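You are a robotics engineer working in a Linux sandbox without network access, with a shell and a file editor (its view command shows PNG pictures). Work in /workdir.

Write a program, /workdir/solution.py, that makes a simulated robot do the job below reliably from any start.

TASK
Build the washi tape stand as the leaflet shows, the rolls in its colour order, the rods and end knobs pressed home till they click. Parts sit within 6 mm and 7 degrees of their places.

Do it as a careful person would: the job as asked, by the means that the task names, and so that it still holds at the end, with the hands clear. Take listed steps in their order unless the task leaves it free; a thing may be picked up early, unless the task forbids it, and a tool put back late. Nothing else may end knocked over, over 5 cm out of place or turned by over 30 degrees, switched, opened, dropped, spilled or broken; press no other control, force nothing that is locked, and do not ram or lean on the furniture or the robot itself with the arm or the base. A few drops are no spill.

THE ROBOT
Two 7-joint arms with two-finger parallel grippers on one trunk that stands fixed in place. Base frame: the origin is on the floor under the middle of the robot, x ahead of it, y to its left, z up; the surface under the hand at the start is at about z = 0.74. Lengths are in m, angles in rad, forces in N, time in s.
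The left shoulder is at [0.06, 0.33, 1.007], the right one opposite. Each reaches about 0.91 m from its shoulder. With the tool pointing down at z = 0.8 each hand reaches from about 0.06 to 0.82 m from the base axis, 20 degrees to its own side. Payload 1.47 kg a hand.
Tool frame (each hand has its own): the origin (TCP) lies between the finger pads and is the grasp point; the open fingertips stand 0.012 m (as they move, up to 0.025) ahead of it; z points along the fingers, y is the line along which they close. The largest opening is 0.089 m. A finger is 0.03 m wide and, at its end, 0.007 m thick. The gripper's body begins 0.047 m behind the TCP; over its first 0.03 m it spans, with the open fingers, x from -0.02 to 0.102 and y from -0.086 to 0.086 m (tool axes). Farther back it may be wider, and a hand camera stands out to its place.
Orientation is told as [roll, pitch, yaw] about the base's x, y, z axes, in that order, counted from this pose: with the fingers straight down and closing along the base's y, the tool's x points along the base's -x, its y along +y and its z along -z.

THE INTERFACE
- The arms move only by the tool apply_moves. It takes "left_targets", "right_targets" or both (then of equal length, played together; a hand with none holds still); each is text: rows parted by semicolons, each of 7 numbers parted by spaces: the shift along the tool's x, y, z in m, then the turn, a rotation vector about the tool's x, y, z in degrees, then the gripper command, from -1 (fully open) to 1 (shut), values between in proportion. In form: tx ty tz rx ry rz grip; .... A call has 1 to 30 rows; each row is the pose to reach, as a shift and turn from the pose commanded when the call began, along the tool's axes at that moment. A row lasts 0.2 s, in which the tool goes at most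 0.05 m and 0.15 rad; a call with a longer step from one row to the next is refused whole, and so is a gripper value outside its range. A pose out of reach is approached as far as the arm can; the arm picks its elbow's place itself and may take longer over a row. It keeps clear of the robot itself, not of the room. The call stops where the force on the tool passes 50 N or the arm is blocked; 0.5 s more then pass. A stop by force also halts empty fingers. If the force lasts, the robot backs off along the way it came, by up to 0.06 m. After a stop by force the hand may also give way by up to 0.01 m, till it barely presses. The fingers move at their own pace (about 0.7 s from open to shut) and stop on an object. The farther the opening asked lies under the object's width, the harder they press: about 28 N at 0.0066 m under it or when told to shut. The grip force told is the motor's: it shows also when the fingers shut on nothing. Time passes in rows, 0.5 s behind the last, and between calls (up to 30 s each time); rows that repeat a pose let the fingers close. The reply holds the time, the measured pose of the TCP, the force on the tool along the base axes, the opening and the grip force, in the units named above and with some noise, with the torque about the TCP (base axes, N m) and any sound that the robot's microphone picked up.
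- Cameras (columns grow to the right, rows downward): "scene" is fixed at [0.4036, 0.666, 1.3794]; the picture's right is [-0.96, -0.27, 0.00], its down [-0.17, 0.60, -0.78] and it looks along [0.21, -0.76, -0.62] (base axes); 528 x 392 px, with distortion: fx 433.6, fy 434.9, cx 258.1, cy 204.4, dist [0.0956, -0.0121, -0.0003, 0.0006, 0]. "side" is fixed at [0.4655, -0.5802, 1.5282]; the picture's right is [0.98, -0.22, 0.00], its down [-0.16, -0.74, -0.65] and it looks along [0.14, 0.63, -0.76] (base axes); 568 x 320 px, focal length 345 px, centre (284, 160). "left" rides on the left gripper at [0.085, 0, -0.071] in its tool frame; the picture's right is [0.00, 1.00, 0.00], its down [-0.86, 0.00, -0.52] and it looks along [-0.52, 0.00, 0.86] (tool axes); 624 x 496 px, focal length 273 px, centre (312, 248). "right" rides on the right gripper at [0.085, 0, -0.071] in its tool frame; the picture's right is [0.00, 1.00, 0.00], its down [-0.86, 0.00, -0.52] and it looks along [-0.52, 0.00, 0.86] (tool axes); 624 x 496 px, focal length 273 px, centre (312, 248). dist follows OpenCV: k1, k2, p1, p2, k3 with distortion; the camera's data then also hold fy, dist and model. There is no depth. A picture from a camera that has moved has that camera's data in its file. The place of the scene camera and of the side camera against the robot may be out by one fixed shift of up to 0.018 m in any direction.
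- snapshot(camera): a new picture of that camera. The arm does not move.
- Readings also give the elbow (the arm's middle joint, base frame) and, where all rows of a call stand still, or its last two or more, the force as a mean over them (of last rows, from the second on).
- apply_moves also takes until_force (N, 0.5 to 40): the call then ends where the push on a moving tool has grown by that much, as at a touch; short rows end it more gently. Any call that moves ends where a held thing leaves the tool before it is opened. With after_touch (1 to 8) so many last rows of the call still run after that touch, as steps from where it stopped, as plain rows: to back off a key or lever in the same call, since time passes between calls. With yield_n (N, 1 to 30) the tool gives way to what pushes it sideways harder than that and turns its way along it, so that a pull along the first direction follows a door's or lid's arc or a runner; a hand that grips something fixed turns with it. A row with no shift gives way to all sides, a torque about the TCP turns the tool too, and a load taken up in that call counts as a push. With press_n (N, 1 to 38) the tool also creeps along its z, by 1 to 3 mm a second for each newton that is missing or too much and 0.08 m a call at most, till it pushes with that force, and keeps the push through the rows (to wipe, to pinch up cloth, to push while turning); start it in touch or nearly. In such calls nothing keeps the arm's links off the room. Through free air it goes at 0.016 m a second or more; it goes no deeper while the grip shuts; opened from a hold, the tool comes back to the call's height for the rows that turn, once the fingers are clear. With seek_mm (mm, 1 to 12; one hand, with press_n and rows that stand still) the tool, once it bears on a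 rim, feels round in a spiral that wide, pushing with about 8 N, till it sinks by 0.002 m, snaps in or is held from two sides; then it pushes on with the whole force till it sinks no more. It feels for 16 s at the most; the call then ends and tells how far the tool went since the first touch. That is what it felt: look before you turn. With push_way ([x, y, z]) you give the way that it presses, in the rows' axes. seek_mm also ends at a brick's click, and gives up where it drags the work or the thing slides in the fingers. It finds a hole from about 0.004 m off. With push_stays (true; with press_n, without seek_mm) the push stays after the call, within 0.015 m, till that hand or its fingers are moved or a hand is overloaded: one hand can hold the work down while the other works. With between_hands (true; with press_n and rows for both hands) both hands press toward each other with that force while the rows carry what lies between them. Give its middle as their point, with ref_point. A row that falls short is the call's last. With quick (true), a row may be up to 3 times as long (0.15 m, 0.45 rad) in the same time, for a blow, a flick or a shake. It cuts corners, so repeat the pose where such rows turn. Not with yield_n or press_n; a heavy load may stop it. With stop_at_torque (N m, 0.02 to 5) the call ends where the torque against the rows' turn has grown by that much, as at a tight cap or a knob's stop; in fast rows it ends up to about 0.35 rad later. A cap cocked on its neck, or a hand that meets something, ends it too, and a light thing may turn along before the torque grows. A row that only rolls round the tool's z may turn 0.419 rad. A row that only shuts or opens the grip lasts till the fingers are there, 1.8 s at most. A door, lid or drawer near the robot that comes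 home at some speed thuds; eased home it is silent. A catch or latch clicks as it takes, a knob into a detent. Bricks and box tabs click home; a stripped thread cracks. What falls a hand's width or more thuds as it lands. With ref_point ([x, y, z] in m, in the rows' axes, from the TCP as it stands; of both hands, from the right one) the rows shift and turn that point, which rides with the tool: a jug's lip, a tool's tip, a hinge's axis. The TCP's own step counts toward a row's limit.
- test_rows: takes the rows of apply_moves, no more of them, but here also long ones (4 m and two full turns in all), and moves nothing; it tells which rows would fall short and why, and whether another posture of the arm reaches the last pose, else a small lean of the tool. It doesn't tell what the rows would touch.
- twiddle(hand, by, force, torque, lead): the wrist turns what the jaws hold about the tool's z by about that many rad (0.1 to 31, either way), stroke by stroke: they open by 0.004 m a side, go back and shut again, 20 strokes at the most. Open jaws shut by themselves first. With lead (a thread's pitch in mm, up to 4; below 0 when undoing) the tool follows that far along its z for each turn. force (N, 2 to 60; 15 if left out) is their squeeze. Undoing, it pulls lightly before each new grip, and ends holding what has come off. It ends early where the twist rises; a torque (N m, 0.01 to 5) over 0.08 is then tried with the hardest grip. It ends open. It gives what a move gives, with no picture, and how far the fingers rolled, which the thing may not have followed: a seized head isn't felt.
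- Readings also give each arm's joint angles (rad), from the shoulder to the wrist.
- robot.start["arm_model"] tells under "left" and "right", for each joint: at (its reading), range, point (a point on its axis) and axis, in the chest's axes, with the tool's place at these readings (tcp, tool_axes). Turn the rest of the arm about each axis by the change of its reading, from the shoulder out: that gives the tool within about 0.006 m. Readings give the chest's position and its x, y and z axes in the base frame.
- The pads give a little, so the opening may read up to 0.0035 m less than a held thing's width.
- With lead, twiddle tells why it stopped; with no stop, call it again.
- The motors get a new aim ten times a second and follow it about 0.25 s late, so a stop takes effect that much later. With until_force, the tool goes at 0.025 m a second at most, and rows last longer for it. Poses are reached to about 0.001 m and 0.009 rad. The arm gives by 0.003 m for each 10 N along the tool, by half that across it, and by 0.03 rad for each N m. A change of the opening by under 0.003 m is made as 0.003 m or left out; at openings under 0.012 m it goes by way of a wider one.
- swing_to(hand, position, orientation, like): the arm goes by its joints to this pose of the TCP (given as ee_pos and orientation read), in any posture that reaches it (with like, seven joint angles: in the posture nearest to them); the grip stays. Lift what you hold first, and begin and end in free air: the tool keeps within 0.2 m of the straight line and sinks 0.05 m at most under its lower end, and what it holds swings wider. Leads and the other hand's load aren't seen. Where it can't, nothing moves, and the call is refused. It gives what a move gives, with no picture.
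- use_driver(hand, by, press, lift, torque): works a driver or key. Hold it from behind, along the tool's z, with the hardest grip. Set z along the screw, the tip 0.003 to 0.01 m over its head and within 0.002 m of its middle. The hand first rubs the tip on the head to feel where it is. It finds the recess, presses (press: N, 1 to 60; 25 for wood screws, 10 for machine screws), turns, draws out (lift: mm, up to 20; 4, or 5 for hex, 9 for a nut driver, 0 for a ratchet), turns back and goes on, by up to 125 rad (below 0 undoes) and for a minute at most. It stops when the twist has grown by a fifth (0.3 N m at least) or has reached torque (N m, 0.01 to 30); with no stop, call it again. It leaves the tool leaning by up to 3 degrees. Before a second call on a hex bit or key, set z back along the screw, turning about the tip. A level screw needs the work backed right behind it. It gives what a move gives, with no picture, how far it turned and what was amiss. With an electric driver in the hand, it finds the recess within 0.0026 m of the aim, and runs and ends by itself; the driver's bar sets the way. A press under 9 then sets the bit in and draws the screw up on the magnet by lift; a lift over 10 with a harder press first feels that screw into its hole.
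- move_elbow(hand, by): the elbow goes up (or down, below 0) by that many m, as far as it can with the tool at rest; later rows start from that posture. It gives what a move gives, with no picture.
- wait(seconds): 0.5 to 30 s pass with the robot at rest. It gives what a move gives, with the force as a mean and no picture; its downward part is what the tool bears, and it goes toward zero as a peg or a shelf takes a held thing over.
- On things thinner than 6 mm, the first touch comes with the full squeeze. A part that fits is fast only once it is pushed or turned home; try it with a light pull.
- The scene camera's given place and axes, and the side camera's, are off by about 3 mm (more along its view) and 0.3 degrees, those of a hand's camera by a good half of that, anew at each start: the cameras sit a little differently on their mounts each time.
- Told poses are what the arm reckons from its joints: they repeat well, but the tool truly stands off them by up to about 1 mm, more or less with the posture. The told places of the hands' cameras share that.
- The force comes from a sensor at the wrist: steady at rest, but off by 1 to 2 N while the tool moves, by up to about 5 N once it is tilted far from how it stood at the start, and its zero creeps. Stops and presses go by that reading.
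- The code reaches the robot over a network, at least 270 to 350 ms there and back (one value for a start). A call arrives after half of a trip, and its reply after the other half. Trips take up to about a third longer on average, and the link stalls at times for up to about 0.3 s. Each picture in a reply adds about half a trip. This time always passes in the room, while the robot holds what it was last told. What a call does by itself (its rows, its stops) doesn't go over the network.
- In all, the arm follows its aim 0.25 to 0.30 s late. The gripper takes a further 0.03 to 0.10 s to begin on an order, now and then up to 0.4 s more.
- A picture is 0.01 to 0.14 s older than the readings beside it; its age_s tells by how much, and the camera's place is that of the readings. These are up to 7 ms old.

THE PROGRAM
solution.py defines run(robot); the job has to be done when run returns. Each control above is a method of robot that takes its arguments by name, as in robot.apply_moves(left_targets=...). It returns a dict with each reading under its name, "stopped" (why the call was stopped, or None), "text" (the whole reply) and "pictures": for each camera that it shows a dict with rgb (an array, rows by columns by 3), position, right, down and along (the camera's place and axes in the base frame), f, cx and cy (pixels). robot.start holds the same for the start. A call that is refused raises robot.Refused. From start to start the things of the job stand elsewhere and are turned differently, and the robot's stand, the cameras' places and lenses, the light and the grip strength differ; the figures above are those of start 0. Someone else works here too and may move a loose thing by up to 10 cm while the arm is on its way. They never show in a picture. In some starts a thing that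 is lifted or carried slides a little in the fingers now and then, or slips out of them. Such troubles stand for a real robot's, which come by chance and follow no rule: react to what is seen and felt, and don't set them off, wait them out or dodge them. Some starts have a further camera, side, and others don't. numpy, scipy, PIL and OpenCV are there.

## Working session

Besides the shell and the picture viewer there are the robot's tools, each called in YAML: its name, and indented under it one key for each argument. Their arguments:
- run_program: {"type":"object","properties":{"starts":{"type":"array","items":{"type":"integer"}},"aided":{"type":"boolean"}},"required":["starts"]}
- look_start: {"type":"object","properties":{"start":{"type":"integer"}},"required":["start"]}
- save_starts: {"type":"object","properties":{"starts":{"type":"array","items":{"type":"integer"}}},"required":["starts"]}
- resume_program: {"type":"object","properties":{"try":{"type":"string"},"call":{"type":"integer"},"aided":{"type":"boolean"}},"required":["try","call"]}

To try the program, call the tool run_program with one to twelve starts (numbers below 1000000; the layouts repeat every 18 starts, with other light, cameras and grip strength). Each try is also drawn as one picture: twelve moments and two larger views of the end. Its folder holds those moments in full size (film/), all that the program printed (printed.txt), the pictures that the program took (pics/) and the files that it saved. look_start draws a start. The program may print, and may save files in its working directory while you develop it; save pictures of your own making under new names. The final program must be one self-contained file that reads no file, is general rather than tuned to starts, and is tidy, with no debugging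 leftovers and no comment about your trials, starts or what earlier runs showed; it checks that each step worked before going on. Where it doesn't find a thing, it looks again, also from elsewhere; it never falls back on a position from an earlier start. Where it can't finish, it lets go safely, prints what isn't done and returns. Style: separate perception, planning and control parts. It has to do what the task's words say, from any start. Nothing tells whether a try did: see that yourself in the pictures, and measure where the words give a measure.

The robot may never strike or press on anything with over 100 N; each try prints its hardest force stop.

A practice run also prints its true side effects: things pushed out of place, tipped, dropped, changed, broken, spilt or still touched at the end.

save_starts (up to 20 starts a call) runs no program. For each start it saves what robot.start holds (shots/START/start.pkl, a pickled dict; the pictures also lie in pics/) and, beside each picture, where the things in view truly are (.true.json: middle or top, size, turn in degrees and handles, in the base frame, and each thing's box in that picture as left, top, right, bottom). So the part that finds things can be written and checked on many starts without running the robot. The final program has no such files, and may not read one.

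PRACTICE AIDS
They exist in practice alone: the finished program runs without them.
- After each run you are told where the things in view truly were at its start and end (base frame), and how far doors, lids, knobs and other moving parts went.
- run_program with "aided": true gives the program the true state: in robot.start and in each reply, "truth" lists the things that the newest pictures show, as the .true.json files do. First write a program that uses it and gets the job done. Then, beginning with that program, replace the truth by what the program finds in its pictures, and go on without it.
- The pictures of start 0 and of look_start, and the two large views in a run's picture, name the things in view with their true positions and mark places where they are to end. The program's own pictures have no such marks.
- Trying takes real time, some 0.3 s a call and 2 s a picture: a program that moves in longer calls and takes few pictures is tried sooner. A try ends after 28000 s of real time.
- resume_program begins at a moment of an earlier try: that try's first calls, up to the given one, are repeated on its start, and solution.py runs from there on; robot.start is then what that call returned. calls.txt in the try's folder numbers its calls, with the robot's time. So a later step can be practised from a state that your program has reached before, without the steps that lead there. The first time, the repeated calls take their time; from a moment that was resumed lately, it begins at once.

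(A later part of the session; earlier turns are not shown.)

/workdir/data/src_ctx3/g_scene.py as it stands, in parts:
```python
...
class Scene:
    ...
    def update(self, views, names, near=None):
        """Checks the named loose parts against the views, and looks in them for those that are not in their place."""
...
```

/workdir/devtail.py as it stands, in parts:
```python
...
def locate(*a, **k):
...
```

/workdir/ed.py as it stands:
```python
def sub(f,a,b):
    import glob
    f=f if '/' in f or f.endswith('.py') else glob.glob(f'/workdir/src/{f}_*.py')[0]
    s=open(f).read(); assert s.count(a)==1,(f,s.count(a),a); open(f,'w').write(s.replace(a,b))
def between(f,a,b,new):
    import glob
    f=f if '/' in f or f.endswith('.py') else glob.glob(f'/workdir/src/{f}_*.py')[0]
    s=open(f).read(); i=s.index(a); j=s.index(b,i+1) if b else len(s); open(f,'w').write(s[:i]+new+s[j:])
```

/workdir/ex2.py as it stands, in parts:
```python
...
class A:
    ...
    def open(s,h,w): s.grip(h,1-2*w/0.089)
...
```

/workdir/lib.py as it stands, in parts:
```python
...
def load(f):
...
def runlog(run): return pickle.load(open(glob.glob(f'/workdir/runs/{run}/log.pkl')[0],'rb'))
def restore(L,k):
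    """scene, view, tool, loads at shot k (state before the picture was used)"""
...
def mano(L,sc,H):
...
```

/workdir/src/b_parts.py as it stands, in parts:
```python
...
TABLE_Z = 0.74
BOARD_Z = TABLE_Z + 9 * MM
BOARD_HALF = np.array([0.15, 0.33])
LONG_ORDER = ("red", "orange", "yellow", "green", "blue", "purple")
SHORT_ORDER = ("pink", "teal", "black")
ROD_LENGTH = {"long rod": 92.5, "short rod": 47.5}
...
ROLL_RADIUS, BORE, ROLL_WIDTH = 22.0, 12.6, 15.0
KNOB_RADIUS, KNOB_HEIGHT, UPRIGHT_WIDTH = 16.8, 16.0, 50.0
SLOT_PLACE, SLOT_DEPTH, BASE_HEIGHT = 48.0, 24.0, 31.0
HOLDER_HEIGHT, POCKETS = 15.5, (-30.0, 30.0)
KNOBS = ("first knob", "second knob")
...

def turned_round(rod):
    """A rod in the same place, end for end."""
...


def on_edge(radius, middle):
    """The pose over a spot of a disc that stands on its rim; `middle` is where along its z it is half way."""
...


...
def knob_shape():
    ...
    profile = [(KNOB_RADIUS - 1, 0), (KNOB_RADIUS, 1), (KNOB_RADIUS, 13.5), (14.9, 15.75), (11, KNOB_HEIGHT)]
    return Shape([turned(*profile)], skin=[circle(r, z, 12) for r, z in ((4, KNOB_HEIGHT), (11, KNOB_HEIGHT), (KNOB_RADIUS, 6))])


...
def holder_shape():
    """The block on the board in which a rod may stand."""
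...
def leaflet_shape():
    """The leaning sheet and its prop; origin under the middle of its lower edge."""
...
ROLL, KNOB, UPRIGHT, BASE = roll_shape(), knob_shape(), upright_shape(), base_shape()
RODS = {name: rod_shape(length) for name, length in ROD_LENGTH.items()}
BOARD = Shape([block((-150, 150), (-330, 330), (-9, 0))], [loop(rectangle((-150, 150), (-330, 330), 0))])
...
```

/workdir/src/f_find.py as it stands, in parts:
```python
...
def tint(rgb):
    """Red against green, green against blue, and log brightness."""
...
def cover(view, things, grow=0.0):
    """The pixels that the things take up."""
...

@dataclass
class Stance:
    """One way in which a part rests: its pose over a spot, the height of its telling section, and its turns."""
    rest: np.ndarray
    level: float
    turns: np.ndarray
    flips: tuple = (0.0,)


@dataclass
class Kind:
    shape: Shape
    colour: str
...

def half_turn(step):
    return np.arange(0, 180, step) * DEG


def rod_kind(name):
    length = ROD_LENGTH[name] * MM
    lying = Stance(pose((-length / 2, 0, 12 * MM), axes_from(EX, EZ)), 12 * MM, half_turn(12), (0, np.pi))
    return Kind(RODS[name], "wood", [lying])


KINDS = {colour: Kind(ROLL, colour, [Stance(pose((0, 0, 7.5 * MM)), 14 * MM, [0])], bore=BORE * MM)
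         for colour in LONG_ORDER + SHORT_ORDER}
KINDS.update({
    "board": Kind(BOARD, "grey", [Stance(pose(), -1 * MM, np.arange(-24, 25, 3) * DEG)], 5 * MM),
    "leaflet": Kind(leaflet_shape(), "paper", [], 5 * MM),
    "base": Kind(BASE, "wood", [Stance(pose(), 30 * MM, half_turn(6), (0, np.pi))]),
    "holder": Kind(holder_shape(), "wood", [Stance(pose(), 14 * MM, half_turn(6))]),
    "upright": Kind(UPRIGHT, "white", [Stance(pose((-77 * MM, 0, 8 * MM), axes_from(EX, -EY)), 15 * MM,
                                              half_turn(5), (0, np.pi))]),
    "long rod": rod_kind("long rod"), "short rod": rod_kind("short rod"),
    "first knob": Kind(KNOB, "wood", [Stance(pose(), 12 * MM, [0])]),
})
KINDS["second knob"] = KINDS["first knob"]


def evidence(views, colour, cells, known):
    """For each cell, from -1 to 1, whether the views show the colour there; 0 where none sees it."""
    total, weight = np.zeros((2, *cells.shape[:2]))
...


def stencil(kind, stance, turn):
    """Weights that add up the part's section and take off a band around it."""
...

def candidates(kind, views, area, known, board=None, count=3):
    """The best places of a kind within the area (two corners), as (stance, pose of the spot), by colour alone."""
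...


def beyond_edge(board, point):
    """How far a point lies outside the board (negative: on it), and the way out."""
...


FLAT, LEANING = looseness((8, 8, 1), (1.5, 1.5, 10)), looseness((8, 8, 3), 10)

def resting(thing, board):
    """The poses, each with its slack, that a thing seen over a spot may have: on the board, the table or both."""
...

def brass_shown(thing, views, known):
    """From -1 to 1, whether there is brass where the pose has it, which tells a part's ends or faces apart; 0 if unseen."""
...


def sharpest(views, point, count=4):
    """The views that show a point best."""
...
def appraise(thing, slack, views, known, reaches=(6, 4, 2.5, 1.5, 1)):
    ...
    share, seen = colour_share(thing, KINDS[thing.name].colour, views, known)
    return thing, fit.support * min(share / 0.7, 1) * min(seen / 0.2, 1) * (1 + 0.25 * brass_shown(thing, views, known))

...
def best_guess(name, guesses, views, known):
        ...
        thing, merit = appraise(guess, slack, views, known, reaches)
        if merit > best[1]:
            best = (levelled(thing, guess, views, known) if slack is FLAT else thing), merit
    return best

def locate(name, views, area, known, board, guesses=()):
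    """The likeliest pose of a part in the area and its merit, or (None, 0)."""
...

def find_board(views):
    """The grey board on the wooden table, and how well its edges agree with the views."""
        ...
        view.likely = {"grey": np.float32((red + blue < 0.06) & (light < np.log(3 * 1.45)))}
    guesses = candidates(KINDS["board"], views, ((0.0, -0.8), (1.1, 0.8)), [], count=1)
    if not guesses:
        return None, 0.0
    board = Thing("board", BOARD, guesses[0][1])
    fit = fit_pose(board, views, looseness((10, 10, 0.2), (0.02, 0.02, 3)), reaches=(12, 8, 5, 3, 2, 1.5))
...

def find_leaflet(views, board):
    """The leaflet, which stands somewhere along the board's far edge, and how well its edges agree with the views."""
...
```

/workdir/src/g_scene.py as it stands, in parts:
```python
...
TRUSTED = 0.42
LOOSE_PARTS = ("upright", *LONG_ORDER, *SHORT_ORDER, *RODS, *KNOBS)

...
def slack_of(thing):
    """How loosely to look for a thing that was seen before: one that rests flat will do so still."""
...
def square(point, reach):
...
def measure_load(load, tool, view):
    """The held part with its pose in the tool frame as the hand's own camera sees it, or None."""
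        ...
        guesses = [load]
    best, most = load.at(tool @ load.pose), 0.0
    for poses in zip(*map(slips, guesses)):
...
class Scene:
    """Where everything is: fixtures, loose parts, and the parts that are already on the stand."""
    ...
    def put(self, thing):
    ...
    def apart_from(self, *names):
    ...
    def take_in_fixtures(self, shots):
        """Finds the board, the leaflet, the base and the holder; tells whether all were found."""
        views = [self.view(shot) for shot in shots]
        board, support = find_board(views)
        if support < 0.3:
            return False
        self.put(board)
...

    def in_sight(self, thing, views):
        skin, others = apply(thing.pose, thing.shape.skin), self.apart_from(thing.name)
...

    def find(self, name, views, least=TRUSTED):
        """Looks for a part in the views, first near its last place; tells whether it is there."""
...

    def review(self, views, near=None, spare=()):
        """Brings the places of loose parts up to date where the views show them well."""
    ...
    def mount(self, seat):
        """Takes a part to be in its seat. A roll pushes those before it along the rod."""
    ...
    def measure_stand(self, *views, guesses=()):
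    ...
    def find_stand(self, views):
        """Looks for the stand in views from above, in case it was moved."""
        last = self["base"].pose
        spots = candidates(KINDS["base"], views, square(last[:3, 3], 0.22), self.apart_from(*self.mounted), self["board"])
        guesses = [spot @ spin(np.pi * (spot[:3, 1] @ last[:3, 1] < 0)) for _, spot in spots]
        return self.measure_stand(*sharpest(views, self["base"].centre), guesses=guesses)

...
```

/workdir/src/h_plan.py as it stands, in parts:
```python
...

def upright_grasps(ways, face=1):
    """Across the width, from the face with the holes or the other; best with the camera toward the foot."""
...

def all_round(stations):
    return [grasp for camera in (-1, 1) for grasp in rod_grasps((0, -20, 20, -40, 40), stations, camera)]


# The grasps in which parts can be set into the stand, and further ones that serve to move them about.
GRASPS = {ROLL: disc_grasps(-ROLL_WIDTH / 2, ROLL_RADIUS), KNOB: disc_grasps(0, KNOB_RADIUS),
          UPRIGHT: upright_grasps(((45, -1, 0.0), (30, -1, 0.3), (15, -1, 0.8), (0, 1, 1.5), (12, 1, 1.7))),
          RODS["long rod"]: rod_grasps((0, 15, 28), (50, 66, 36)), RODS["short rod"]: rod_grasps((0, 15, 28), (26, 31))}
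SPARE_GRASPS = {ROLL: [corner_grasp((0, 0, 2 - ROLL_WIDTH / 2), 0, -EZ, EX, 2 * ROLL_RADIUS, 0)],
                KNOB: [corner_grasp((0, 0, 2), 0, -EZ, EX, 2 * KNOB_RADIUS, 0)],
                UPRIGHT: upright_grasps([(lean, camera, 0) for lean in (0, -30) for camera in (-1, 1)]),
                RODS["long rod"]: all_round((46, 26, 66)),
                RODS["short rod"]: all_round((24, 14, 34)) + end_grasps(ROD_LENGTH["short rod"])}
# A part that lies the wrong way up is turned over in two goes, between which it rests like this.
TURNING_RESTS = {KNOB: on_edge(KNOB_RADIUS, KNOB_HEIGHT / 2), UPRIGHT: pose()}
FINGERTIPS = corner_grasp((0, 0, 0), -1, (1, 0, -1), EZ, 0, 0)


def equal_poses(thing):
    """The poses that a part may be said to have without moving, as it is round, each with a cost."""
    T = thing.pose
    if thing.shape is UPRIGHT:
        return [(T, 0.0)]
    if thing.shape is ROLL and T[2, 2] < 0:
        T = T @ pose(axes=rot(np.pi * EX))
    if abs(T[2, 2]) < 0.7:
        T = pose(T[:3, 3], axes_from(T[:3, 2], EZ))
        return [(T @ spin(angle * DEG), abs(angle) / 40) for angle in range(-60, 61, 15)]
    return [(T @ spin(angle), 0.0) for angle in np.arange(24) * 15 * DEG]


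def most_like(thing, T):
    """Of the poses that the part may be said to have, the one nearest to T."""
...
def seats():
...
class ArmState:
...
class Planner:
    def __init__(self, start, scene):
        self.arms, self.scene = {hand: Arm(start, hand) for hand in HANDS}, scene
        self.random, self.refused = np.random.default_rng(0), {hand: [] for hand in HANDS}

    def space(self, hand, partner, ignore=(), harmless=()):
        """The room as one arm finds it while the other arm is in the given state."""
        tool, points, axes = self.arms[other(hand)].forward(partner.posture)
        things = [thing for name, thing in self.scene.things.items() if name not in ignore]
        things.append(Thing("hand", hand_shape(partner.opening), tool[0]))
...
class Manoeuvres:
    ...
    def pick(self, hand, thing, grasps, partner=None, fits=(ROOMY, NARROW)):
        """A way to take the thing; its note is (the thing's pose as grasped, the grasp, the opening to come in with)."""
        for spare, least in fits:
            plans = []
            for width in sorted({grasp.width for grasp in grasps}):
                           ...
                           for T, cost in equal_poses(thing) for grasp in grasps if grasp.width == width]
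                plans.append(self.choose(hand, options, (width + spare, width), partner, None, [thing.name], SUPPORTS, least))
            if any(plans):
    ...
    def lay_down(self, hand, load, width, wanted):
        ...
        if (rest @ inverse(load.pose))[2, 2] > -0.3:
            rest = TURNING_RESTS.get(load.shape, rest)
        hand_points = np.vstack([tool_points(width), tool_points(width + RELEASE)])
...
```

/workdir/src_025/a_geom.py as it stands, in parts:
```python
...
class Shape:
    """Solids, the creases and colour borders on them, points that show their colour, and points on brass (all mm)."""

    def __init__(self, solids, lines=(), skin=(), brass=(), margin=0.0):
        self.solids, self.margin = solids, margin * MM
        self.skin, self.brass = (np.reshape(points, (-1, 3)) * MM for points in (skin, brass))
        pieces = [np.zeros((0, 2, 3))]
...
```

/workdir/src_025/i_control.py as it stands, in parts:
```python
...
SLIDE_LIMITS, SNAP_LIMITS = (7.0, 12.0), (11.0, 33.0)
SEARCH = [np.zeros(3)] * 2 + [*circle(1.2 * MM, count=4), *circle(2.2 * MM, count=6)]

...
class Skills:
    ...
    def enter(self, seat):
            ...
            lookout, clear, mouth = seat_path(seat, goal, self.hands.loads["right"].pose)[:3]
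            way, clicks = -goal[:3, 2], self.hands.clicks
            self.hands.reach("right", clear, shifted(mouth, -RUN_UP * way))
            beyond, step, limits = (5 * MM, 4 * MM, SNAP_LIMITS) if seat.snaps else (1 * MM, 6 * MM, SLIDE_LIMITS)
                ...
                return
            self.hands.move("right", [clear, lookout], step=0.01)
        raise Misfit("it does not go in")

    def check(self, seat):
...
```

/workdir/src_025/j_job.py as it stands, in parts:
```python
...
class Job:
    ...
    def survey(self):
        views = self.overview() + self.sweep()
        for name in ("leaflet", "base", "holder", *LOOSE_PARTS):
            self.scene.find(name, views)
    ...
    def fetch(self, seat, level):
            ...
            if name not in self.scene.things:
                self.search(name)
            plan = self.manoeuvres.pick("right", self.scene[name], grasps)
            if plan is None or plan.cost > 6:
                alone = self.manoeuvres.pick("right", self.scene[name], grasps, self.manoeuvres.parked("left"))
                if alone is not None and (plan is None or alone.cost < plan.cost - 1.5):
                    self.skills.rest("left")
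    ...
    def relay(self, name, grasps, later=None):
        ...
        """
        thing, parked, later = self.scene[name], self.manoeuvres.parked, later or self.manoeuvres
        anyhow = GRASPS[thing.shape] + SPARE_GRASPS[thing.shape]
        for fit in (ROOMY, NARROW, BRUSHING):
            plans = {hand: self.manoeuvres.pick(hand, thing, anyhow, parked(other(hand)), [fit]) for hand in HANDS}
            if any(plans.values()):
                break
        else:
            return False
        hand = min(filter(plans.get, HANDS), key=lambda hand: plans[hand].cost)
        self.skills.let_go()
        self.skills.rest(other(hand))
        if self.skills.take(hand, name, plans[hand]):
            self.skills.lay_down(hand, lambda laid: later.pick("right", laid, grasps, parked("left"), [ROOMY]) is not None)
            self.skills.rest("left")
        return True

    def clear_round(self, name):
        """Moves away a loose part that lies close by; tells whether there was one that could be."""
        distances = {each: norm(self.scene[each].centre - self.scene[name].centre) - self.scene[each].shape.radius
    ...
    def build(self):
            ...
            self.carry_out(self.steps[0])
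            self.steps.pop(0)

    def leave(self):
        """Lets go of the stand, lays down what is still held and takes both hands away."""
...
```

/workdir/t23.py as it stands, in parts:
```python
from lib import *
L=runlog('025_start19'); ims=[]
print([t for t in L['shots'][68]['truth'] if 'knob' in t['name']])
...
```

```bash
cd /workdir; python3 - <<'E'
from ed import *
# shapes
sub('a','''    """Solids, the creases and colour borders on them, points that show their colour, and points on brass (all mm)."""

    def __init__(self, solids, lines=(), skin=(), brass=(), margin=0.0):
        self.solids, self.margin = solids, margin * MM
        self.skin, self.brass = (np.reshape(points, (-1, 3)) * MM for points in (skin, brass))''','''    """Solids, the creases and colour borders on them, and points that show their colour (all mm).

    The marks are points on brass or in a dark hole, which tell the two ends or faces of a part apart.
    """

    def __init__(self, solids, lines=(), skin=(), marks=(), margin=0.0):
        self.solids, self.margin = solids, margin * MM
        self.skin, self.marks = (np.reshape(points, (-1, 3)) * MM for points in (skin, marks))''')
between('b','def turned_round(rod):','def on_edge','''def turned_round(thing):
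    """A part in the same place the other way round: end for end, or face for face."""
    if thing.shape is UPRIGHT:
        return thing.at(thing.pose @ spin(np.pi))
    length = KNOB_HEIGHT if thing.shape is KNOB else ROD_LENGTH.get(thing.name, 0)
    return thing.at(thing.pose @ pose(length * MM * EZ, rot(np.pi * EX)))


''')
sub('b','''    return Shape([turned(*profile)], skin=[circle(r, z, 12) for r, z in ((4, KNOB_HEIGHT), (11, KNOB_HEIGHT), (KNOB_RADIUS, 6))])''',
'''    skin = [circle(r, z, 12) for r, z in ((4, KNOB_HEIGHT), (11, KNOB_HEIGHT), (KNOB_RADIUS, 6), (13, 0), (9, 0))]
    return Shape([turned(*profile)], [loop(circle(5.4))], skin, circle(3, count=8))''')
# finding
between('f','@dataclass\nclass Kind:','def half_turn','''@dataclass
class Kind:
    """A sort of part, with the stance in which it is laid out and the one that it may have after a fall."""
    shape: Shape
    colour: str
    stance: Stance = None
    upset: Stance = None
    cell: float = 2 * MM
    bore: float = 0.0


''')
between('f','def rod_kind(name):','def evidence','''def rod_kind(name):
    length = ROD_LENGTH[name] * MM
    return Kind(RODS[name], "wood", Stance(pose((-length / 2, 0, 12 * MM), axes_from(EX, EZ)), 12 * MM, half_turn(12), (0, np.pi)))


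KINDS = {colour: Kind(ROLL, colour, Stance(pose((0, 0, 7.5 * MM)), 14 * MM, [0]),
                      Stance(on_edge(ROLL_RADIUS, 0), 36 * MM, half_turn(15)), bore=BORE * MM)
         for colour in LONG_ORDER + SHORT_ORDER}
KINDS.update({
    "board": Kind(BOARD, "grey", Stance(pose(), -1 * MM, np.arange(-24, 25, 3) * DEG), cell=5 * MM),
    "leaflet": Kind(leaflet_shape(), "paper", cell=5 * MM),
    "base": Kind(BASE, "wood", Stance(pose(), 30 * MM, half_turn(6), (0, np.pi))),
    "holder": Kind(holder_shape(), "wood", Stance(pose(), 14 * MM, half_turn(6))),
    "upright": Kind(UPRIGHT, "white", Stance(pose((-77 * MM, 0, 8 * MM), axes_from(EX, -EY)), 15 * MM, half_turn(5), (0, np.pi)),
                    Stance(pose((-77 * MM, 0, 25 * MM), axes_from(EX, EZ)), 44 * MM, half_turn(5), (0, np.pi))),
    "long rod": rod_kind("long rod"), "short rod": rod_kind("short rod"),
    "first knob": Kind(KNOB, "wood", Stance(pose(), 12 * MM, [0]),
                       Stance(on_edge(KNOB_RADIUS, KNOB_HEIGHT / 2), 24 * MM, half_turn(15))),
})
KINDS["second knob"] = KINDS["first knob"]


''')
between('f','def candidates(kind','def beyond_edge','''def candidates(kind, stance, views, area, known, board=None, count=3):
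    """The best poses of a kind in a stance within the area (two corners), by colour alone."""
    xs, ys = (np.arange(low, high, kind.cell) for low, high in zip(*area))
    cells = grid(xs, ys, [BOARD_Z + stance.level]).reshape(len(xs), len(ys), 3)
    if board is not None:
        outside = (np.abs(apply(inverse(board.pose), cells)[..., :2]) - BOARD_HALF).max(-1)
        cells[..., 2] -= (BOARD_Z - TABLE_Z) * np.clip(outside / 0.02, 0, 1)
    shown = evidence(views, kind.colour, cells, known)
    scores = np.array([cv2.filter2D(shown, -1, stencil(kind, stance, turn), borderType=cv2.BORDER_CONSTANT)
                       for turn in stance.turns])
    best, found = scores.max(0), []
    while len(found) < count and best.max() > 0.55 * max(scores.max(), 1):
        i, j = np.unravel_index(best.argmax(), best.shape)
        found.append(pose((xs[i], ys[j], BOARD_Z)) @ spin(stance.turns[scores[:, i, j].argmax()]))
        best[norm(cells[..., :2] - (xs[i], ys[j])) < 14 * MM] = 0
    return [spot @ spin(flip) @ stance.rest for spot in found for flip in stance.flips]


def candidates_on(base, kind, stance, views, known, count=3):
    """The best poses of a kind in a stance on top of the base, by edges alone, as wood does not show against wood."""
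    top = apply(base.pose, BASE_HEIGHT * MM * EZ)
    shifts = grid(np.arange(-50, 51, 2), np.arange(-80, 81, 2), [0]) * MM @ base.pose[:3, :3].T
    things = [Thing("", kind.shape, pose(top) @ spin(turn) @ stance.rest) for turn in stance.turns]
    scores = np.zeros((len(things), len(shifts)))
    for view in sharpest(views, top, 3):
        hidden = cover(view, [thing for thing in (*view.screens, *known) if thing is not base], 2 * MM)
        slopes = np.float32(np.dstack(np.gradient(np.log(view.rgb.sum(2) + 30))[::-1]) * ~hidden[..., None])
        for score, thing in zip(scores, things):
            points, normals = view.outline(thing, spacing=5)
            if len(points):
                across = (view.sample(view.project(apply(thing.pose, points) + shifts[:, None])[0], slopes) * normals).sum(-1)
                score += np.minimum(np.abs(across), 0.06).mean(1)
    found = []
    for _ in range(count):
        turn, spot = np.unravel_index(scores.argmax(), scores.shape)
        found += [pose(top + shifts[spot]) @ spin(stance.turns[turn] + flip) @ stance.rest for flip in stance.flips]
        scores[:, norm(shifts - shifts[spot]) < 8 * MM] = 0
    return found


''')
sub('f','''FLAT, LEANING = looseness((8, 8, 1), (1.5, 1.5, 10)), looseness((8, 8, 3), 10)''','''FLAT, LEANING, TUMBLED = looseness((8, 8, 1), (1.5, 1.5, 10)), looseness((8, 8, 3), 10), looseness(10, 20)''')
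between('f','def brass_shown','def sharpest','''def marks_shown(thing, views, known):
    """From -1 to 1, whether the part's marks are where the pose has them; 0 if those places are not seen."""
    total, weight = 0.0, 1e-9
    for view in views:
        points = [apply(thing.pose, points) for points in (thing.shape.marks, thing.shape.skin)]
        points = [each[view.sees(each, thing, known)] for each in points]
        if min(map(len, points)) > 2:
            mark, body = (np.median(tint(view.sample(view.project(each)[0][None])[0]), 1) for each in points)
            _, yellower, lighter = mark - body
            shown = (-lighter - 0.35) / 0.2 if thing.shape is KNOB else (yellower - 0.05) / 0.025
            share = len(points[0]) / norm(view.pose[:3, 3] - thing.centre) ** 2
            total, weight = total + share * np.clip(shown, -1, 1), weight + share
    return total / weight


def right_way_round(thing, views, known):
    """From -1 to 1, whether the marks speak for this pose rather than for the other way round."""
    return max(marks_shown(thing, views, known) - max(marks_shown(turned_round(thing), views, known), 0), -1)


''')
sub('f','(1 + 0.25 * brass_shown(thing, views, known))','(1 + 0.25 * right_way_round(thing, views, known))')
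sub('f','''        if merit > best[1]:
            best = (levelled''','''        merit *= 0.85 if slack is TUMBLED else 1
        if merit > best[1]:
            best = (levelled''')
between('f','def locate(name','def find_board','''def usual_guesses(name, views, area, known, board):
    """Poses, each with its slack, that a part may have if it is as it was laid out."""
    kind = KINDS[name]
    guesses = [way for T in candidates(kind, kind.stance, views, area, known, board)
               for way in resting(Thing(name, kind.shape, T), board)]
    if name in RODS:
        guesses += [(holder.pose @ pose((0, pocket * MM, (HOLDER_HEIGHT + 0.5) * MM)), looseness(1.5, 2))
                    for holder in known if holder.name == "holder" for pocket in POCKETS]
    return guesses


def fallen_guesses(name, views, area, known, board):
    """Poses, each with its slack, that a part may have after a fall: any way up, propped on something, or on the base."""
    kind, guesses = KINDS[name], []
    base = next(thing for thing in known if thing.name == "base")
    for stance in filter(None, (kind.stance, kind.upset)):
        for T in candidates(kind, stance, views, area, known, board):
            guesses += [*resting(Thing(name, kind.shape, T), board), (shifted(T, 8 * MM * EZ), TUMBLED)]
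        guesses += [(T, slack) for T in candidates_on(base, kind, stance, views, known) for slack in (FLAT, TUMBLED)]
    if kind.shape in (KNOB, UPRIGHT):
        guesses += [(turned_round(Thing(name, kind.shape, T)).pose, slack) for T, slack in guesses]
    return guesses


''')
sub('f','''    guesses = candidates(KINDS["board"], views, ((0.0, -0.8), (1.1, 0.8)), [], count=1)''','''    guesses = candidates(KINDS["board"], KINDS["board"].stance, views, ((0.0, -0.8), (1.1, 0.8)), [], count=1)''')
sub('f','Thing("board", BOARD, guesses[0][1])','Thing("board", BOARD, guesses[0])')
between('f','def find_leaflet',None,'''def leaflet_guesses(board):
    """Poses, each with its slack, all along the board's far edge."""
    return [(board.pose @ pose((BOARD_HALF[0] + behind, side, TABLE_Z - BOARD_Z)), ON_TABLE)
            for behind in (0.025, 0.05) for side in np.linspace(-0.27, 0.27, 19)]


''')
E
grep -n "stances\|locate\|brass\|candidates(" src/*.py devtail.py
```

```text
src/a_geom.py:159:    The marks are points on brass or in a dark hole, which tell the two ends or faces of a part apart.
src/b_parts.py:53:    """Origin at the shoulder, z from the tenon to the brass pin."""
src/f_find.py:150:def candidates(kind, stance, views, area, known, board=None, count=3):
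src/f_find.py:289:    guesses = [way for T in candidates(kind, kind.stance, views, area, known, board)
src/f_find.py:302:        for T in candidates(kind, stance, views, area, known, board):
src/f_find.py:319:    guesses = candidates(KINDS["board"], KINDS["board"].stance, views, ((0.0, -0.8), (1.1, 0.8)), [], count=1)
src/g_scene.py:67:    if load.name in RODS and brass_shown(load.at(tool @ load.pose), [view], []) < -0.5:
src/g_scene.py:76:            merit = fit.support * (fit.count > 60) * (1 + 0.25 * min(brass_shown(load.at(fit.pose), [view], []), 0))
src/g_scene.py:131:                            locate(name, views, square(board.centre, BOARD_HALF), self.apart_from(name), board))
src/g_scene.py:153:            found = locate(name, views, area, self.apart_from(name), self["board"], guesses)
src/g_scene.py:206:        spots = candidates(KINDS["base"], views, square(last[:3, 3], 0.22), self.apart_from(*self.mounted), self["board"])
src/h_plan.py:484:        room -= norm(apply(KINDS[name].stances[0].rest, KINDS[name].shape.corners)[:, :2]).max()
src/h_plan.py:495:        rest = KINDS[load.name].stances[0].rest
src/j_job.py:117:        distances = {each: norm(self.scene[each].centre - self.scene[name].centre) - self.scene[each].shape.radius
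src/j_job.py:119:        near = [each for each in sorted(distances, key=distances.get) if distances[each] < 0.06]
devtail.py:72:_find = Scene.find; _loc = locate; _M = [0]
devtail.py:73:def locate(*a, **k):
```

```bash
cd /workdir; python3 - <<'E'
from ed import *
between('f','def usual_guesses','def find_board','''def part_guesses(name, views, area, known, board, fallen):
    """Poses, each with its slack, that a part in the area may have.

    One that has fallen may lie any way up, be propped on something, or lie on the base.
    """
    kind, fixtures, guesses = KINDS[name], {thing.name: thing for thing in known}, []
    for stance in filter(None, (kind.stance, fallen and kind.upset)):
        for T in candidates(kind, stance, views, area, known, board):
            guesses += resting(Thing(name, kind.shape, T), board) + fallen * [(shifted(T, 8 * MM * EZ), TUMBLED)]
        if fallen:
            guesses += product(candidates_on(fixtures["base"], kind, stance, views, known), (FLAT, TUMBLED))
    if fallen and kind.shape in (KNOB, UPRIGHT):
        guesses += [(turned_round(Thing(name, kind.shape, T)).pose, slack) for T, slack in guesses]
    if name in RODS:
        guesses += [(fixtures["holder"].pose @ pose((0, pocket * MM, (HOLDER_HEIGHT + 0.5) * MM)), looseness(1.5, 2))
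                    for pocket in POCKETS]
    return guesses


def leaflet_guesses(board):
    """Poses, each with its slack, all along the board's far edge."""
    slack = looseness((15, 12, 0.2), (0.1, 0.2, 5))
    return [(board.pose @ pose((BOARD_HALF[0] + behind, side, TABLE_Z - BOARD_Z)), slack)
            for behind in (0.025, 0.05) for side in np.linspace(-0.27, 0.27, 19)]


''')
s=open('src/f_find.py').read(); i=s.rindex('def leaflet_guesses'); open('src/f_find.py','w').write(s[:i])
between('g','''    if load.name in RODS and brass_shown''','''    best, most''','''    doubtful = right_way_round(load.at(tool @ load.pose), [view], []) < -0.5
    guesses = [load, turned_round(load)] if doubtful else [load]
''')
sub('g','min(brass_shown(load.at(fit.pose), [view], []), 0)','min(right_way_round(load.at(fit.pose), [view], []), 0)')
between('g','''        views = [self.view(shot) for shot in shots]
        for name in ("leaflet"''','''    def in_sight''','''        views = [self.view(shot) for shot in shots]
        return all(self.find(name, views, 0.3) for name in FIXTURES)

''')
between('g','''    def find(self, name''','''    def review''','''    def guesses(self, name, views):
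        """Batches of poses to try for a thing: first near its last place, then all over the place of work."""
        board, known = self["board"], self.apart_from(name)
        if name == "leaflet":
            yield leaflet_guesses(board)
            return
        if name in self.things:
            last = self[name]
            ways = [last, turned_round(last)] if name in (*RODS, *self.lost) else [last]
            near = part_guesses(name, views, square(last.centre, last.shape.radius + 0.03), known, board, False)
            yield [(way.pose, slack_of(last)) for way in ways] + near
        area = square(board.centre, BOARD_HALF + ((0.12, 0.16) if name in LOOSE_PARTS else 0))
        yield part_guesses(name, views, area, known, board, name in self.lost)

    def find(self, name, views, least=TRUSTED):
        """Looks for a thing in the views; tells whether it is there."""
        best = (None, 0.0)
        for guesses in self.guesses(name, views):
            best = max(best, best_guess(name, guesses, views, self.apart_from(name)), key=lambda result: result[1])
            if best[1] > least + 0.1:
                break
        if best[1] > least:
            self.put(best[0])
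        return best[1] > least

''')
sub('g','''LOOSE_PARTS = ("upright"''','''FIXTURES = ("leaflet", "base", "holder")
LOOSE_PARTS = ("upright"''')
between('g','''        last = self["base"].pose
        spots''','''        return self.measure_stand(*sharpest''','''        kind, last = KINDS["base"], self["base"].pose
        found = candidates(kind, kind.stance, views, square(last[:3, 3], 0.22), self.apart_from(*self.mounted), self["board"])
        guesses = [T for T in found if T[:3, 1] @ last[:3, 1] > 0]
''')
sub('j','for name in ("leaflet", "base", "holder", *LOOSE_PARTS):','for name in (*FIXTURES, *LOOSE_PARTS):')
sub('h','KINDS[name].stances[0].rest','KINDS[name].stance.rest')
sub('h','KINDS[load.name].stances[0].rest','KINDS[load.name].stance.rest')
sub('devtail.py','''_find = Scene.find; _loc = locate; _M = [0]
def locate(*a, **k):''','''_find = Scene.find; _loc = best_guess; _M = [0]
def best_guess(*a, **k):''')
E
tail -c 700 src/f_find.py; cat t8_q6.txt | tail -n +7; grep -n "work_area" src/*.py
```

```text
 30), np.linspace(-0.4, 0.4, 60), [BOARD_Z])),
                             np.full(3, np.median(view.rgb))])
        warmth = sum(tint(colours)[:2])
        red, blue, light = tint(view.rgb / np.median(colours[warmth <= np.percentile(warmth, 30)], 0))
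        view.likely = {"grey": np.float32((red + blue < 0.06) & (light < np.log(3 * 1.45)))}
    guesses = candidates(KINDS["board"], KINDS["board"].stance, views, ((0.0, -0.8), (1.1, 0.8)), [], count=1)
    if not guesses:
        return None, 0.0
    board = Thing("board", BOARD, guesses[0])
    fit = fit_pose(board, views, looseness((10, 10, 0.2), (0.02, 0.02, 3)), reaches=(12, 8, 5, 3, 2, 1.5))
    return board.at(fit.pose), fit.support


6 [ 0.6  -0.05] upr:3.9 lon:P3.6 sho:relayrw675.1 red:3.4 ora:2.9 yel:3.0 gre:2.9 blu:3.3 pur:P3.3 pin:2.7 tea:3.8 bla:relaylw441.5 fir:4.7 sec:3.8 t=53
7 [ 0.55 -0.  ] upr:3.7 lon:P3.5 sho:P3.4 red:3.3 ora:P3.8 yel:2.8 gre:2.9 blu:2.9 pur:P3.4 pin:2.9 tea:2.8 bla:3.0 fir:3.3 sec:P3.3 t=41
8 [ 0.45 -0.05] upr:3.8 lon:P3.6 sho:6.4n red:3.8 ora:3.0 yel:3.2 gre:3.4 blu:3.2 pur:P3.4 pin:2.8 tea:XXX bla:2.8 fir:4.0 sec:4.4 t=38
9 [0.45 0.1 ] upr:3.4 lon:P3.9 sho:P6.6 red:3.8 ora:P4.4 yel:3.3 gre:3.1 blu:3.3 pur:P4.0 pin:3.5 tea:3.1 bla:3.2 fir:5.3 sec:5.9 t=36
10 [ 0.45 -0.  ] upr:3.8 lon:P3.8 sho:P7.7n red:3.0 ora:P5.3 yel:3.0 gre:3.0 blu:3.2 pur:P3.5 pin:3.0 tea:2.9 bla:3.3 fir:4.1 sec:P3.3 t=43
11 [0.5  0.05] upr:4.8 lon:P3.7 sho:relayrw673.9 red:3.4 ora:P5.5 yel:3.0 gre:3.2 blu:3.2 pur:3.9 pin:2.8 tea:2.9 bla:2.8 fir:3.4 sec:P3.5 t=50
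```

```bash
cd /workdir; python3 - <<'E'
from ed import *
between('h','def all_round(stations):','# The grasps in which','''def all_round(stations):
    return [grasp for camera in (-1, 1) for grasp in rod_grasps((0, -20, 20, -40, 40), stations, camera)]


def turning_grasps(foot, radius):
    """A disc by its rim, with the hand leaning so far that it has room both with the disc flat and with it on edge."""
    return [corner_grasp((0, 0, foot + lift), -1, (np.sin(lean * DEG), 0, -np.cos(lean * DEG)), EZ, 2 * radius, cost)
            for lean, lift, cost in ((55, 2.5, 1), (63, 2.5, 1.5), (55, 6, 2))]


def from_other_side(name, grasps):
    """The same grasps of a part that is the other way round."""
    turn = turned_round(Thing(name, KINDS[name].shape, pose())).pose @ spin(0)
    return [replace(grasp, tool=turn @ grasp.tool) for grasp in grasps]


def edge_grasps():
    """The upright across its thickness, from either edge."""
    return [corner_grasp((10 * side, 0, station), -1, (-side, 0, -1), -EZ, 16, 1) for side in (-1, 1) for station in (85, 110)]


''')
between('h','def from_other_side','def edge_grasps','''def from_behind(name, grasps):
    """The same grasps from the part's other face."""
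    turn = turned_round(Thing(name, KINDS[name].shape, pose())).pose
    return [replace(grasp, tool=turn @ grasp.tool) for grasp in grasps]


''')
between('h','def upright_grasps','def all_round','''def upright_grasps(ways):
    """Across the width, from the face with the holes; best with the camera toward the foot."""
    return [corner_grasp((0, 6, station), camera * np.sign(lean), (0, np.cos(lean * DEG), -np.sin(lean * DEG)),
                         camera * EZ, UPRIGHT_WIDTH, cost + abs(station - 85) / 80)
            for lean, camera, cost in ways for station in (65, 85, 105, 125)]


''')
between('h','SPARE_GRASPS = {','                RODS["long rod"]: all_round','''SPARE_GRASPS = {ROLL: [corner_grasp((0, 0, 2 - ROLL_WIDTH / 2), 0, -EZ, EX, 2 * ROLL_RADIUS, 0),
                       *turning_grasps(-ROLL_WIDTH / 2, ROLL_RADIUS)],
                KNOB: [corner_grasp((0, 0, 2), 0, -EZ, EX, 2 * KNOB_RADIUS, 0), *turning_grasps(0, KNOB_RADIUS)],
                UPRIGHT: upright_grasps([(lean, camera, 0) for lean in (0, -30) for camera in (-1, 1)]),
''')
between('h','# A part that lies the wrong way up','FINGERTIPS','''# A part that lies the wrong way up is turned over in two goes: it is taken in a righting grasp and set down on edge.
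RIGHTING_GRASPS = {KNOB: from_behind(KNOBS[0], turning_grasps(0, KNOB_RADIUS)),
                   UPRIGHT: from_behind("upright", GRASPS[UPRIGHT][:8]) + edge_grasps()}
ON_EDGE = {KNOB: KINDS[KNOBS[0]].upset.rest, UPRIGHT: pose()}
''')
between('h','def equal_poses','def most_like','''def equal_poses(thing):
    """The poses that a part may be said to have without moving, as it is round, each with a cost."""
    if thing.shape is UPRIGHT:
        return [(thing.pose, 0.0)]
    faces = [thing.pose, turned_round(thing).pose] if thing.shape is ROLL else [thing.pose]
    if abs(thing.pose[2, 2]) < 0.7:
        up = EZ if thing.name in RODS else -EZ
        return [(pose(T[:3, 3], axes_from(T[:3, 2], up)) @ spin(angle * DEG), abs(angle) / 40)
                for T in faces for angle in range(-60, 61, 15)]
    return [(max(faces, key=lambda T: T[2, 2]) @ spin(angle), 0.0) for angle in np.arange(24) * 15 * DEG]


''')
sub('h','''        for spare, least in fits:
            plans = []''','''        supports = SUPPORTS + ("base",) * bool(self.scene["base"].shape.solids[0].distance(
            apply(inverse(self.scene["base"].pose), thing.centre) * (1, 1, 0)) < 5 * MM)
        for spare, least in fits:
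            plans = []''')
sub('h','''[thing.name], SUPPORTS, least))''','''[thing.name], supports, least))''')
sub('h','''        supports = SUPPORTS + ("base",) * bool(self.scene["base"].shape.solids[0].distance(
            apply(inverse(self.scene["base"].pose), thing.centre) * (1, 1, 0)) < 5 * MM)
''','''        over_base = BASE.solids[0].distance(apply(inverse(self.scene["base"].pose), thing.centre) * (1, 1, 0)) < 5 * MM
        supports = (*SUPPORTS, "base") if over_base else SUPPORTS
''')
sub('h','TURNING_RESTS.get(load.shape, rest)','ON_EDGE.get(load.shape, rest)')
between('j','''        thing, parked, later = self.scene[name]''','''    def clear_round''','''        thing, parked, later = self.scene[name], self.manoeuvres.parked, later or self.manoeuvres
        anyhow, righting = GRASPS[thing.shape] + SPARE_GRASPS[thing.shape], RIGHTING_GRASPS.get(thing.shape, [])
        for ways, fit in product((anyhow, righting), (ROOMY, NARROW, BRUSHING)):
            plans = {hand: self.manoeuvres.pick(hand, thing, ways, parked(other(hand)), [fit]) for hand in HANDS}
            if any(plans.values()):
                break
        else:
            return False
        hand = min(filter(plans.get, HANDS), key=lambda hand: plans[hand].cost)
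        onward = anyhow if ways is righting and thing.shape is KNOB else grasps
        self.skills.let_go()
        self.skills.rest(other(hand))
        if self.skills.take(hand, name, plans[hand]):
            self.skills.lay_down(hand, lambda laid: later.pick("right", laid, onward, parked("left"), [ROOMY]) is not None)
            self.skills.rest("left")
        return True

''')
# control
sub('i','SEARCH = [np.zeros(3)] * 2 + [*circle(1.2 * MM, count=4), *circle(2.2 * MM, count=6)]','SEARCH = [np.zeros(3), np.zeros(3), *circle(1.5 * MM, count=4)]')
sub('i','''            way, clicks = -goal[:3, 2], self.hands.clicks
''','''            way, clicks, steady = -goal[:3, 2], self.hands.clicks, self.hands.aims["left"]
''')
sub('i','''            self.hands.move("right", [clear, lookout], step=0.01)
        raise Misfit("it does not go in")''','''            self.hands.move("right", [clear, lookout], step=0.01)
            self.hands.move("left", [steady])
        raise Misfit("it does not go in")''')
sub('j','''                self.search(name)
            plan = self.manoeuvres.pick("right", self.scene[name], grasps)
''','''                self.search(name)
            if self.scene[name].centre[1] > self.scene["base"].centre[1] + 0.1:
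                self.skills.rest("left")
            plan = self.manoeuvres.pick("right", self.scene[name], grasps)
''')
sub('j','''            self.steps.pop(0)
''','''            self.steps.pop(0)
            self.skills.planner.forget_refusals()
''')
sub('h','''        self.random, self.refused = np.random.default_rng(0), {hand: [] for hand in HANDS}
''','''        self.random, self.refused = np.random.default_rng(0), {hand: [] for hand in HANDS}

    def forget_refusals(self):
        for postures in self.refused.values():
            postures.clear()
''')
E
cat > t24.py <<'E'
from t8 import *
i=int(sys.argv[1]); sc,pl,S,M=setup(i); name=sys.argv[2]
for h in HANDS: S[h]=ArmState(M.rest(h).posture,WIDEST)
for s in seats():
    if s.part==name: break
    sc.mount(s)
t=sc[name]; print(t.centre, apply(inverse(sc['base'].pose),t.centre), {n:(x.centre-t.centre).round(3) for n,x in sc.things.items() if norm(x.centre-t.centre)<0.12})
for fit in (ROOMY,NARROW,BRUSHING):
  for h in HANDS:
    p=M.pick(h,t,GRASPS[t.shape]+SPARE_GRASPS[t.shape],None,[fit]); print(fit,h,p and (p.cost,p.posture))
E
OMP_NUM_THREADS=1 python3 t24.py 8 teal; cat t8_q6.txt | tail -n +13
```

```text
[ 0.2299 -0.2888  0.7536] [-0.2199 -0.2391  0.0041] {'teal': array([0., 0., 0.])}
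(0.014, 0.002) left (np.float64(3.3225394921275537), array([ 0.4908,  0.8064,  0.6105,  1.6541,  0.5684,  0.8596, -2.1491]))
(0.014, 0.002) right None
(0.006, 0.002) left (np.float64(3.273705348943625), array([ 0.6613,  0.7452,  0.388 ,  1.6365,  0.7569,  0.9384, -2.2491]))
(0.006, 0.002) right None
(0.005, -0.002) left (np.float64(3.226161534129691), array([ 0.5523,  0.7799,  0.5298,  1.6475,  0.6425,  0.8875, -2.1897]))
(0.005, -0.002) right None
12 [0.45 0.  ] upr:3.8 lon:P3.7 sho:relayrw242.6 red:3.0 ora:P4.8 yel:3.2 gre:3.1 blu:3.3 pur:P3.7 pin:2.8 tea:3.8 bla:3.2 fir:4.0 sec:P3.3 t=55
13 [0.5 0.1] upr:6.7 lon:P3.8 sho:3.8 red:3.5 ora:5.7 yel:3.1 gre:3.1 blu:3.3 pur:4.6 pin:3.0 tea:2.9 bla:2.9 fir:5.0 sec:P3.4 t=32
```

```bash
cd /workdir; cat > t25.py <<'E'
from t8 import *
i=int(sys.argv[1]); sc,pl,S,M=setup(i); name=sys.argv[2]
for h in HANDS: S[h]=ArmState(M.rest(h).posture,WIDEST)
for s in seats():
    if s.part==name: break
    sc.mount(s)
t=sc[name]; print(t.pose)
sp=pl.space('right',S['left'],[name],SUPPORTS); arm=pl.arms['right']
for g in GRASPS[ROLL][:1]:
  for T,c in equal_poses(t)[::2]:
    path=np.array(pick_path(T@g.tool)); cl=sp.tool_clearance(path,np.vstack([tool_points(0.058),tool_points(0.044)])).min()
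    q,e=pl.postures('right',path[None],sp,S['right'].posture,tries=40)
    seeds=np.random.default_rng(0).uniform((-1.5,-1,-1,0.5,-2,0,-3),(1.5,1,1,2.8,2,2.8,3),(200,7)); Q,ok=arm.solve(path[4],seeds); Q=Q[ok&(abs(Q[:,2])<1.2)&(Q[:,5]>0.15)&(Q[:,1]>-0.9)]
    k=np.argmax(arm.agility(Q)) if len(Q) else None
    print(path[4][:3,2].round(2),'%.1f'%(cl*1000),e, k is not None and (Q[k].round(2),arm.agility(Q[k:k+1]).round(3),pl.link_clearance('right',Q[k:k+1],sp)))
E
OMP_NUM_THREADS=1 python3 t25.py 8 teal
```

```text
[[ 0.9561 -0.0057 -0.2931  0.2299]
 [ 0.0039  1.     -0.0067 -0.2888]
 [ 0.2931  0.0053  0.9561  0.7536]
 [ 0.      0.      0.      1.    ]]
[ 0.88  0.01 -0.47] -80.3 [inf] False
[ 0.79  0.36 -0.49] -82.7 [inf] False
[ 0.54  0.62 -0.57] -55.2 [inf] False
[ 0.2   0.71 -0.67] -9.7 [inf] False
[-0.13  0.62 -0.78] 24.0 [inf] (array([-0.99, -0.28,  0.64,  3.  ,  0.85,  1.04,  2.97]), array([0.081]), array([0.0224]))
[-0.38  0.36 -0.85] 24.4 [inf] (array([-0.93, -0.29,  0.87,  2.9 ,  0.63,  1.02,  2.97]), array([0.074]), array([0.04]))
[-0.47  0.   -0.88] 25.8 [inf] (array([ 0.63, -0.19, -0.51,  2.86, -0.02,  0.93, -2.97]), array([0.092]), array([0.04]))
[-0.38 -0.35 -0.86] 27.1 [inf] (array([ 0.79, -0.14, -0.37,  2.84, -0.26,  0.97, -2.97]), array([0.111]), array([0.04]))
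[-0.13 -0.61 -0.78] 24.1 [inf] (array([ 0.94, -0.1 , -0.23,  2.86, -0.49,  1.  , -2.97]), array([0.121]), array([0.04]))
[ 0.21 -0.7  -0.68] -1.0 [inf] (array([ 1.19, -0.08, -0.19,  2.94, -0.73,  1.03, -2.97]), array([0.109]), array([0.04]))
[ 0.55 -0.61 -0.58] -7.4 [inf] (array([ 1.5 , -0.07, -0.22,  3.05, -0.95,  1.06, -2.97]), array([0.085]), array([0.0013]))
[ 0.79 -0.35 -0.5 ] -52.8 [inf] False
```

```bash
cd /workdir; cat > t26.py <<'E'
from lib import *
L=runlog('025_start19')
sc,v66,H,_=restore(L,66); _,v67,_,_=restore(L,67)
t=time.time(); print(sc.lost, sc.find('first knob',[v66,v67],0.52), sc['first knob'].pose, time.time()-t)
_,v68,_,_=restore(L,68)
t=time.time(); print(sc.find('first knob',[v68]), sc['first knob'].pose[:3,2], sc['first knob'].centre,time.time()-t)
for k in (70,71):
    s,v,H,shot=restore(L,k); l=measure_load(H.loads['right'],shot.tool,v); print(k,l.pose[:3,2],H.loads['right'].pose[:3,2])
# plan
H=restore(L,67)[2]; M=mano(L,sc,H); th=sc['first knob']
for h in HANDS:
    for nm,G in (('any',GRASPS[KNOB]+SPARE_GRASPS[KNOB]),('right',RIGHTING_GRASPS[KNOB])):
        p=M.pick(h,th,G,M.parked(other(h)),[ROOMY]); print(h,nm,p and (p.cost,p.poses[4][:3,2]))
        if p:
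            del sc.things['first knob']; t=time.time()
            q=M.lay_down(h,th.at(inverse(p.note[1].tool)),p.note[1].width,lambda x:M.pick('right',x,GRASPS[KNOB]+SPARE_GRASPS[KNOB],M.parked('left'),[ROOMY]) is not None)
            print(q and (q.cost,q.note),time.time()-t)
            laid=th.at(q.note); p=M.pick('right',laid,GRASPS[KNOB]+SPARE_GRASPS[KNOB],M.parked('left'),[ROOMY]); print(p and (p.cost,p.note[1].cost))
            q=M.lay_down('right',th.at(inverse(p.note[1].tool)),p.note[1].width,lambda x:M.pick('right',x,GRASPS[KNOB],M.parked('left'),[ROOMY]) is not None); print(q and (q.cost,q.note))
            sc.put(th)
E
OMP_NUM_THREADS=1 python3 t26.py
cat > t27.py <<'E'
# regression: all logged in-hand measurements and last looks of run 025
from lib import *
import lib
for f in sorted(glob.glob('runs/025_start*')):
    L=runlog(f[5:]); out=[]
    for k,s in enumerate(L['shots']):
        st=s['state']; l=st['loads'][s['hand']]
        if l and (l[0] in KNOBS or l[0]=='upright' or l[0] in RODS) and not (f.endswith('19') and k>70):
            sc,v,H,shot=restore(L,k); load=H.loads[s['hand']]; v.screens=[x for x in v.screens if x.name!=load.name]
            w=right_way_round(load.at(shot.tool@load.pose),[v],[])
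            out.append('%s%.1f'%(l[0][0],w))
    print(f[5:],' '.join(out),flush=True)
E
OMP_NUM_THREADS=1 python3 t27.py
```

```text
{'first knob': array([0.4228, 0.2605, 1.0011])} True [[ 1.     -0.0024  0.      0.428 ]
 [-0.0024 -1.     -0.      0.2593]
 [ 0.      0.     -1.      0.765 ]
 [ 0.      0.      0.      1.    ]] 1.6978511810302734
True [ 0.  0. -1.] [0.4285 0.2576 0.757 ] 0.06965470314025879
70 [-0.6163  0.      0.7875] [ 0.7071  0.     -0.7071]
71 [-0.6369  0.      0.7709] [ 0.7069 -0.0001 -0.7073]
left any None
left right (np.float64(2.4347191232711802), array([-0.4138, -0.707 , -0.5736]))
(np.float64(2.0599161682932046), array([[ 0.    ,  0.    ,  1.    ,  0.3513],
       [ 0.    ,  1.    ,  0.    , -0.118 ],
       [-1.    ,  0.    ,  0.    ,  0.7672],
       [ 0.    ,  0.    ,  0.    ,  1.    ]])) 8.04324460029602
(np.float64(2.2767388142957175), 1)
(np.float64(1.8364880517100985), array([[-0.866 , -0.5   ,  0.    ,  0.3592],
       [ 0.5   , -0.866 ,  0.    , -0.158 ],
       [ 0.    ,  0.    ,  1.    ,  0.7498],
       [ 0.    ,  0.    ,  0.    ,  1.    ]]))
right any None
right right (np.float64(6.202336939070072), array([ 0.7118,  0.4054, -0.5736]))
(np.float64(1.717012194509231), array([[ 0.    , -0.5   , -0.866 ,  0.3662],
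       [ 0.    , -0.866 ,  0.5   , -0.162 ],
       [-1.    ,  0.    ,  0.    ,  0.7672],
       [ 0.    ,  0.    ,  0.    ,  1.    ]])) 4.417895317077637
(np.float64(2.8254719933862154), 1)
(np.float64(1.8337958793023794), array([[-0.866 , -0.5   ,  0.    ,  0.3592],
       [ 0.5   , -0.866 ,  0.    , -0.158 ],
       [ 0.    ,  0.    ,  1.    ,  0.7498],
       [ 0.    ,  0.    ,  0.    ,  1.    ]]))
025_start18 s-1.0 u1.0 l1.0 l1.0 s1.0 f0.0 s0.0
025_start19 s1.0 u1.0 l1.0 s1.0 s1.0 s1.0 s1.0 s1.0 s1.0 s1.0 s1.0 s1.0 f-1.0
025_start22 
025_start24 s0.0 u1.0 u1.0 l1.0 s1.0 f0.0 s0.0
025_start26 s1.0 u1.0 l1.0 s1.0 f0.0 s0.0
025_start27 u1.0 l1.0 s1.0
025_start28 s1.0 u1.0 l-1.0 s1.0 f0.0 s0.0
025_start29 u1.0 u1.0 l1.0 s1.0 s1.0 f0.0 s0.0
025_start30 u1.0 u1.0 l1.0 s1.0 s1.0 s1.0 f0.0 s0.0
025_start32 u1.0 l1.0 s1.0 s1.0 s1.0 f0.0 s0.0
025_start33 u1.0 l1.0 s0.0 s1.0 s1.0 f0.0 s0.0
025_start34 u1.0 l1.0 s1.0 f0.0 s0.0
```

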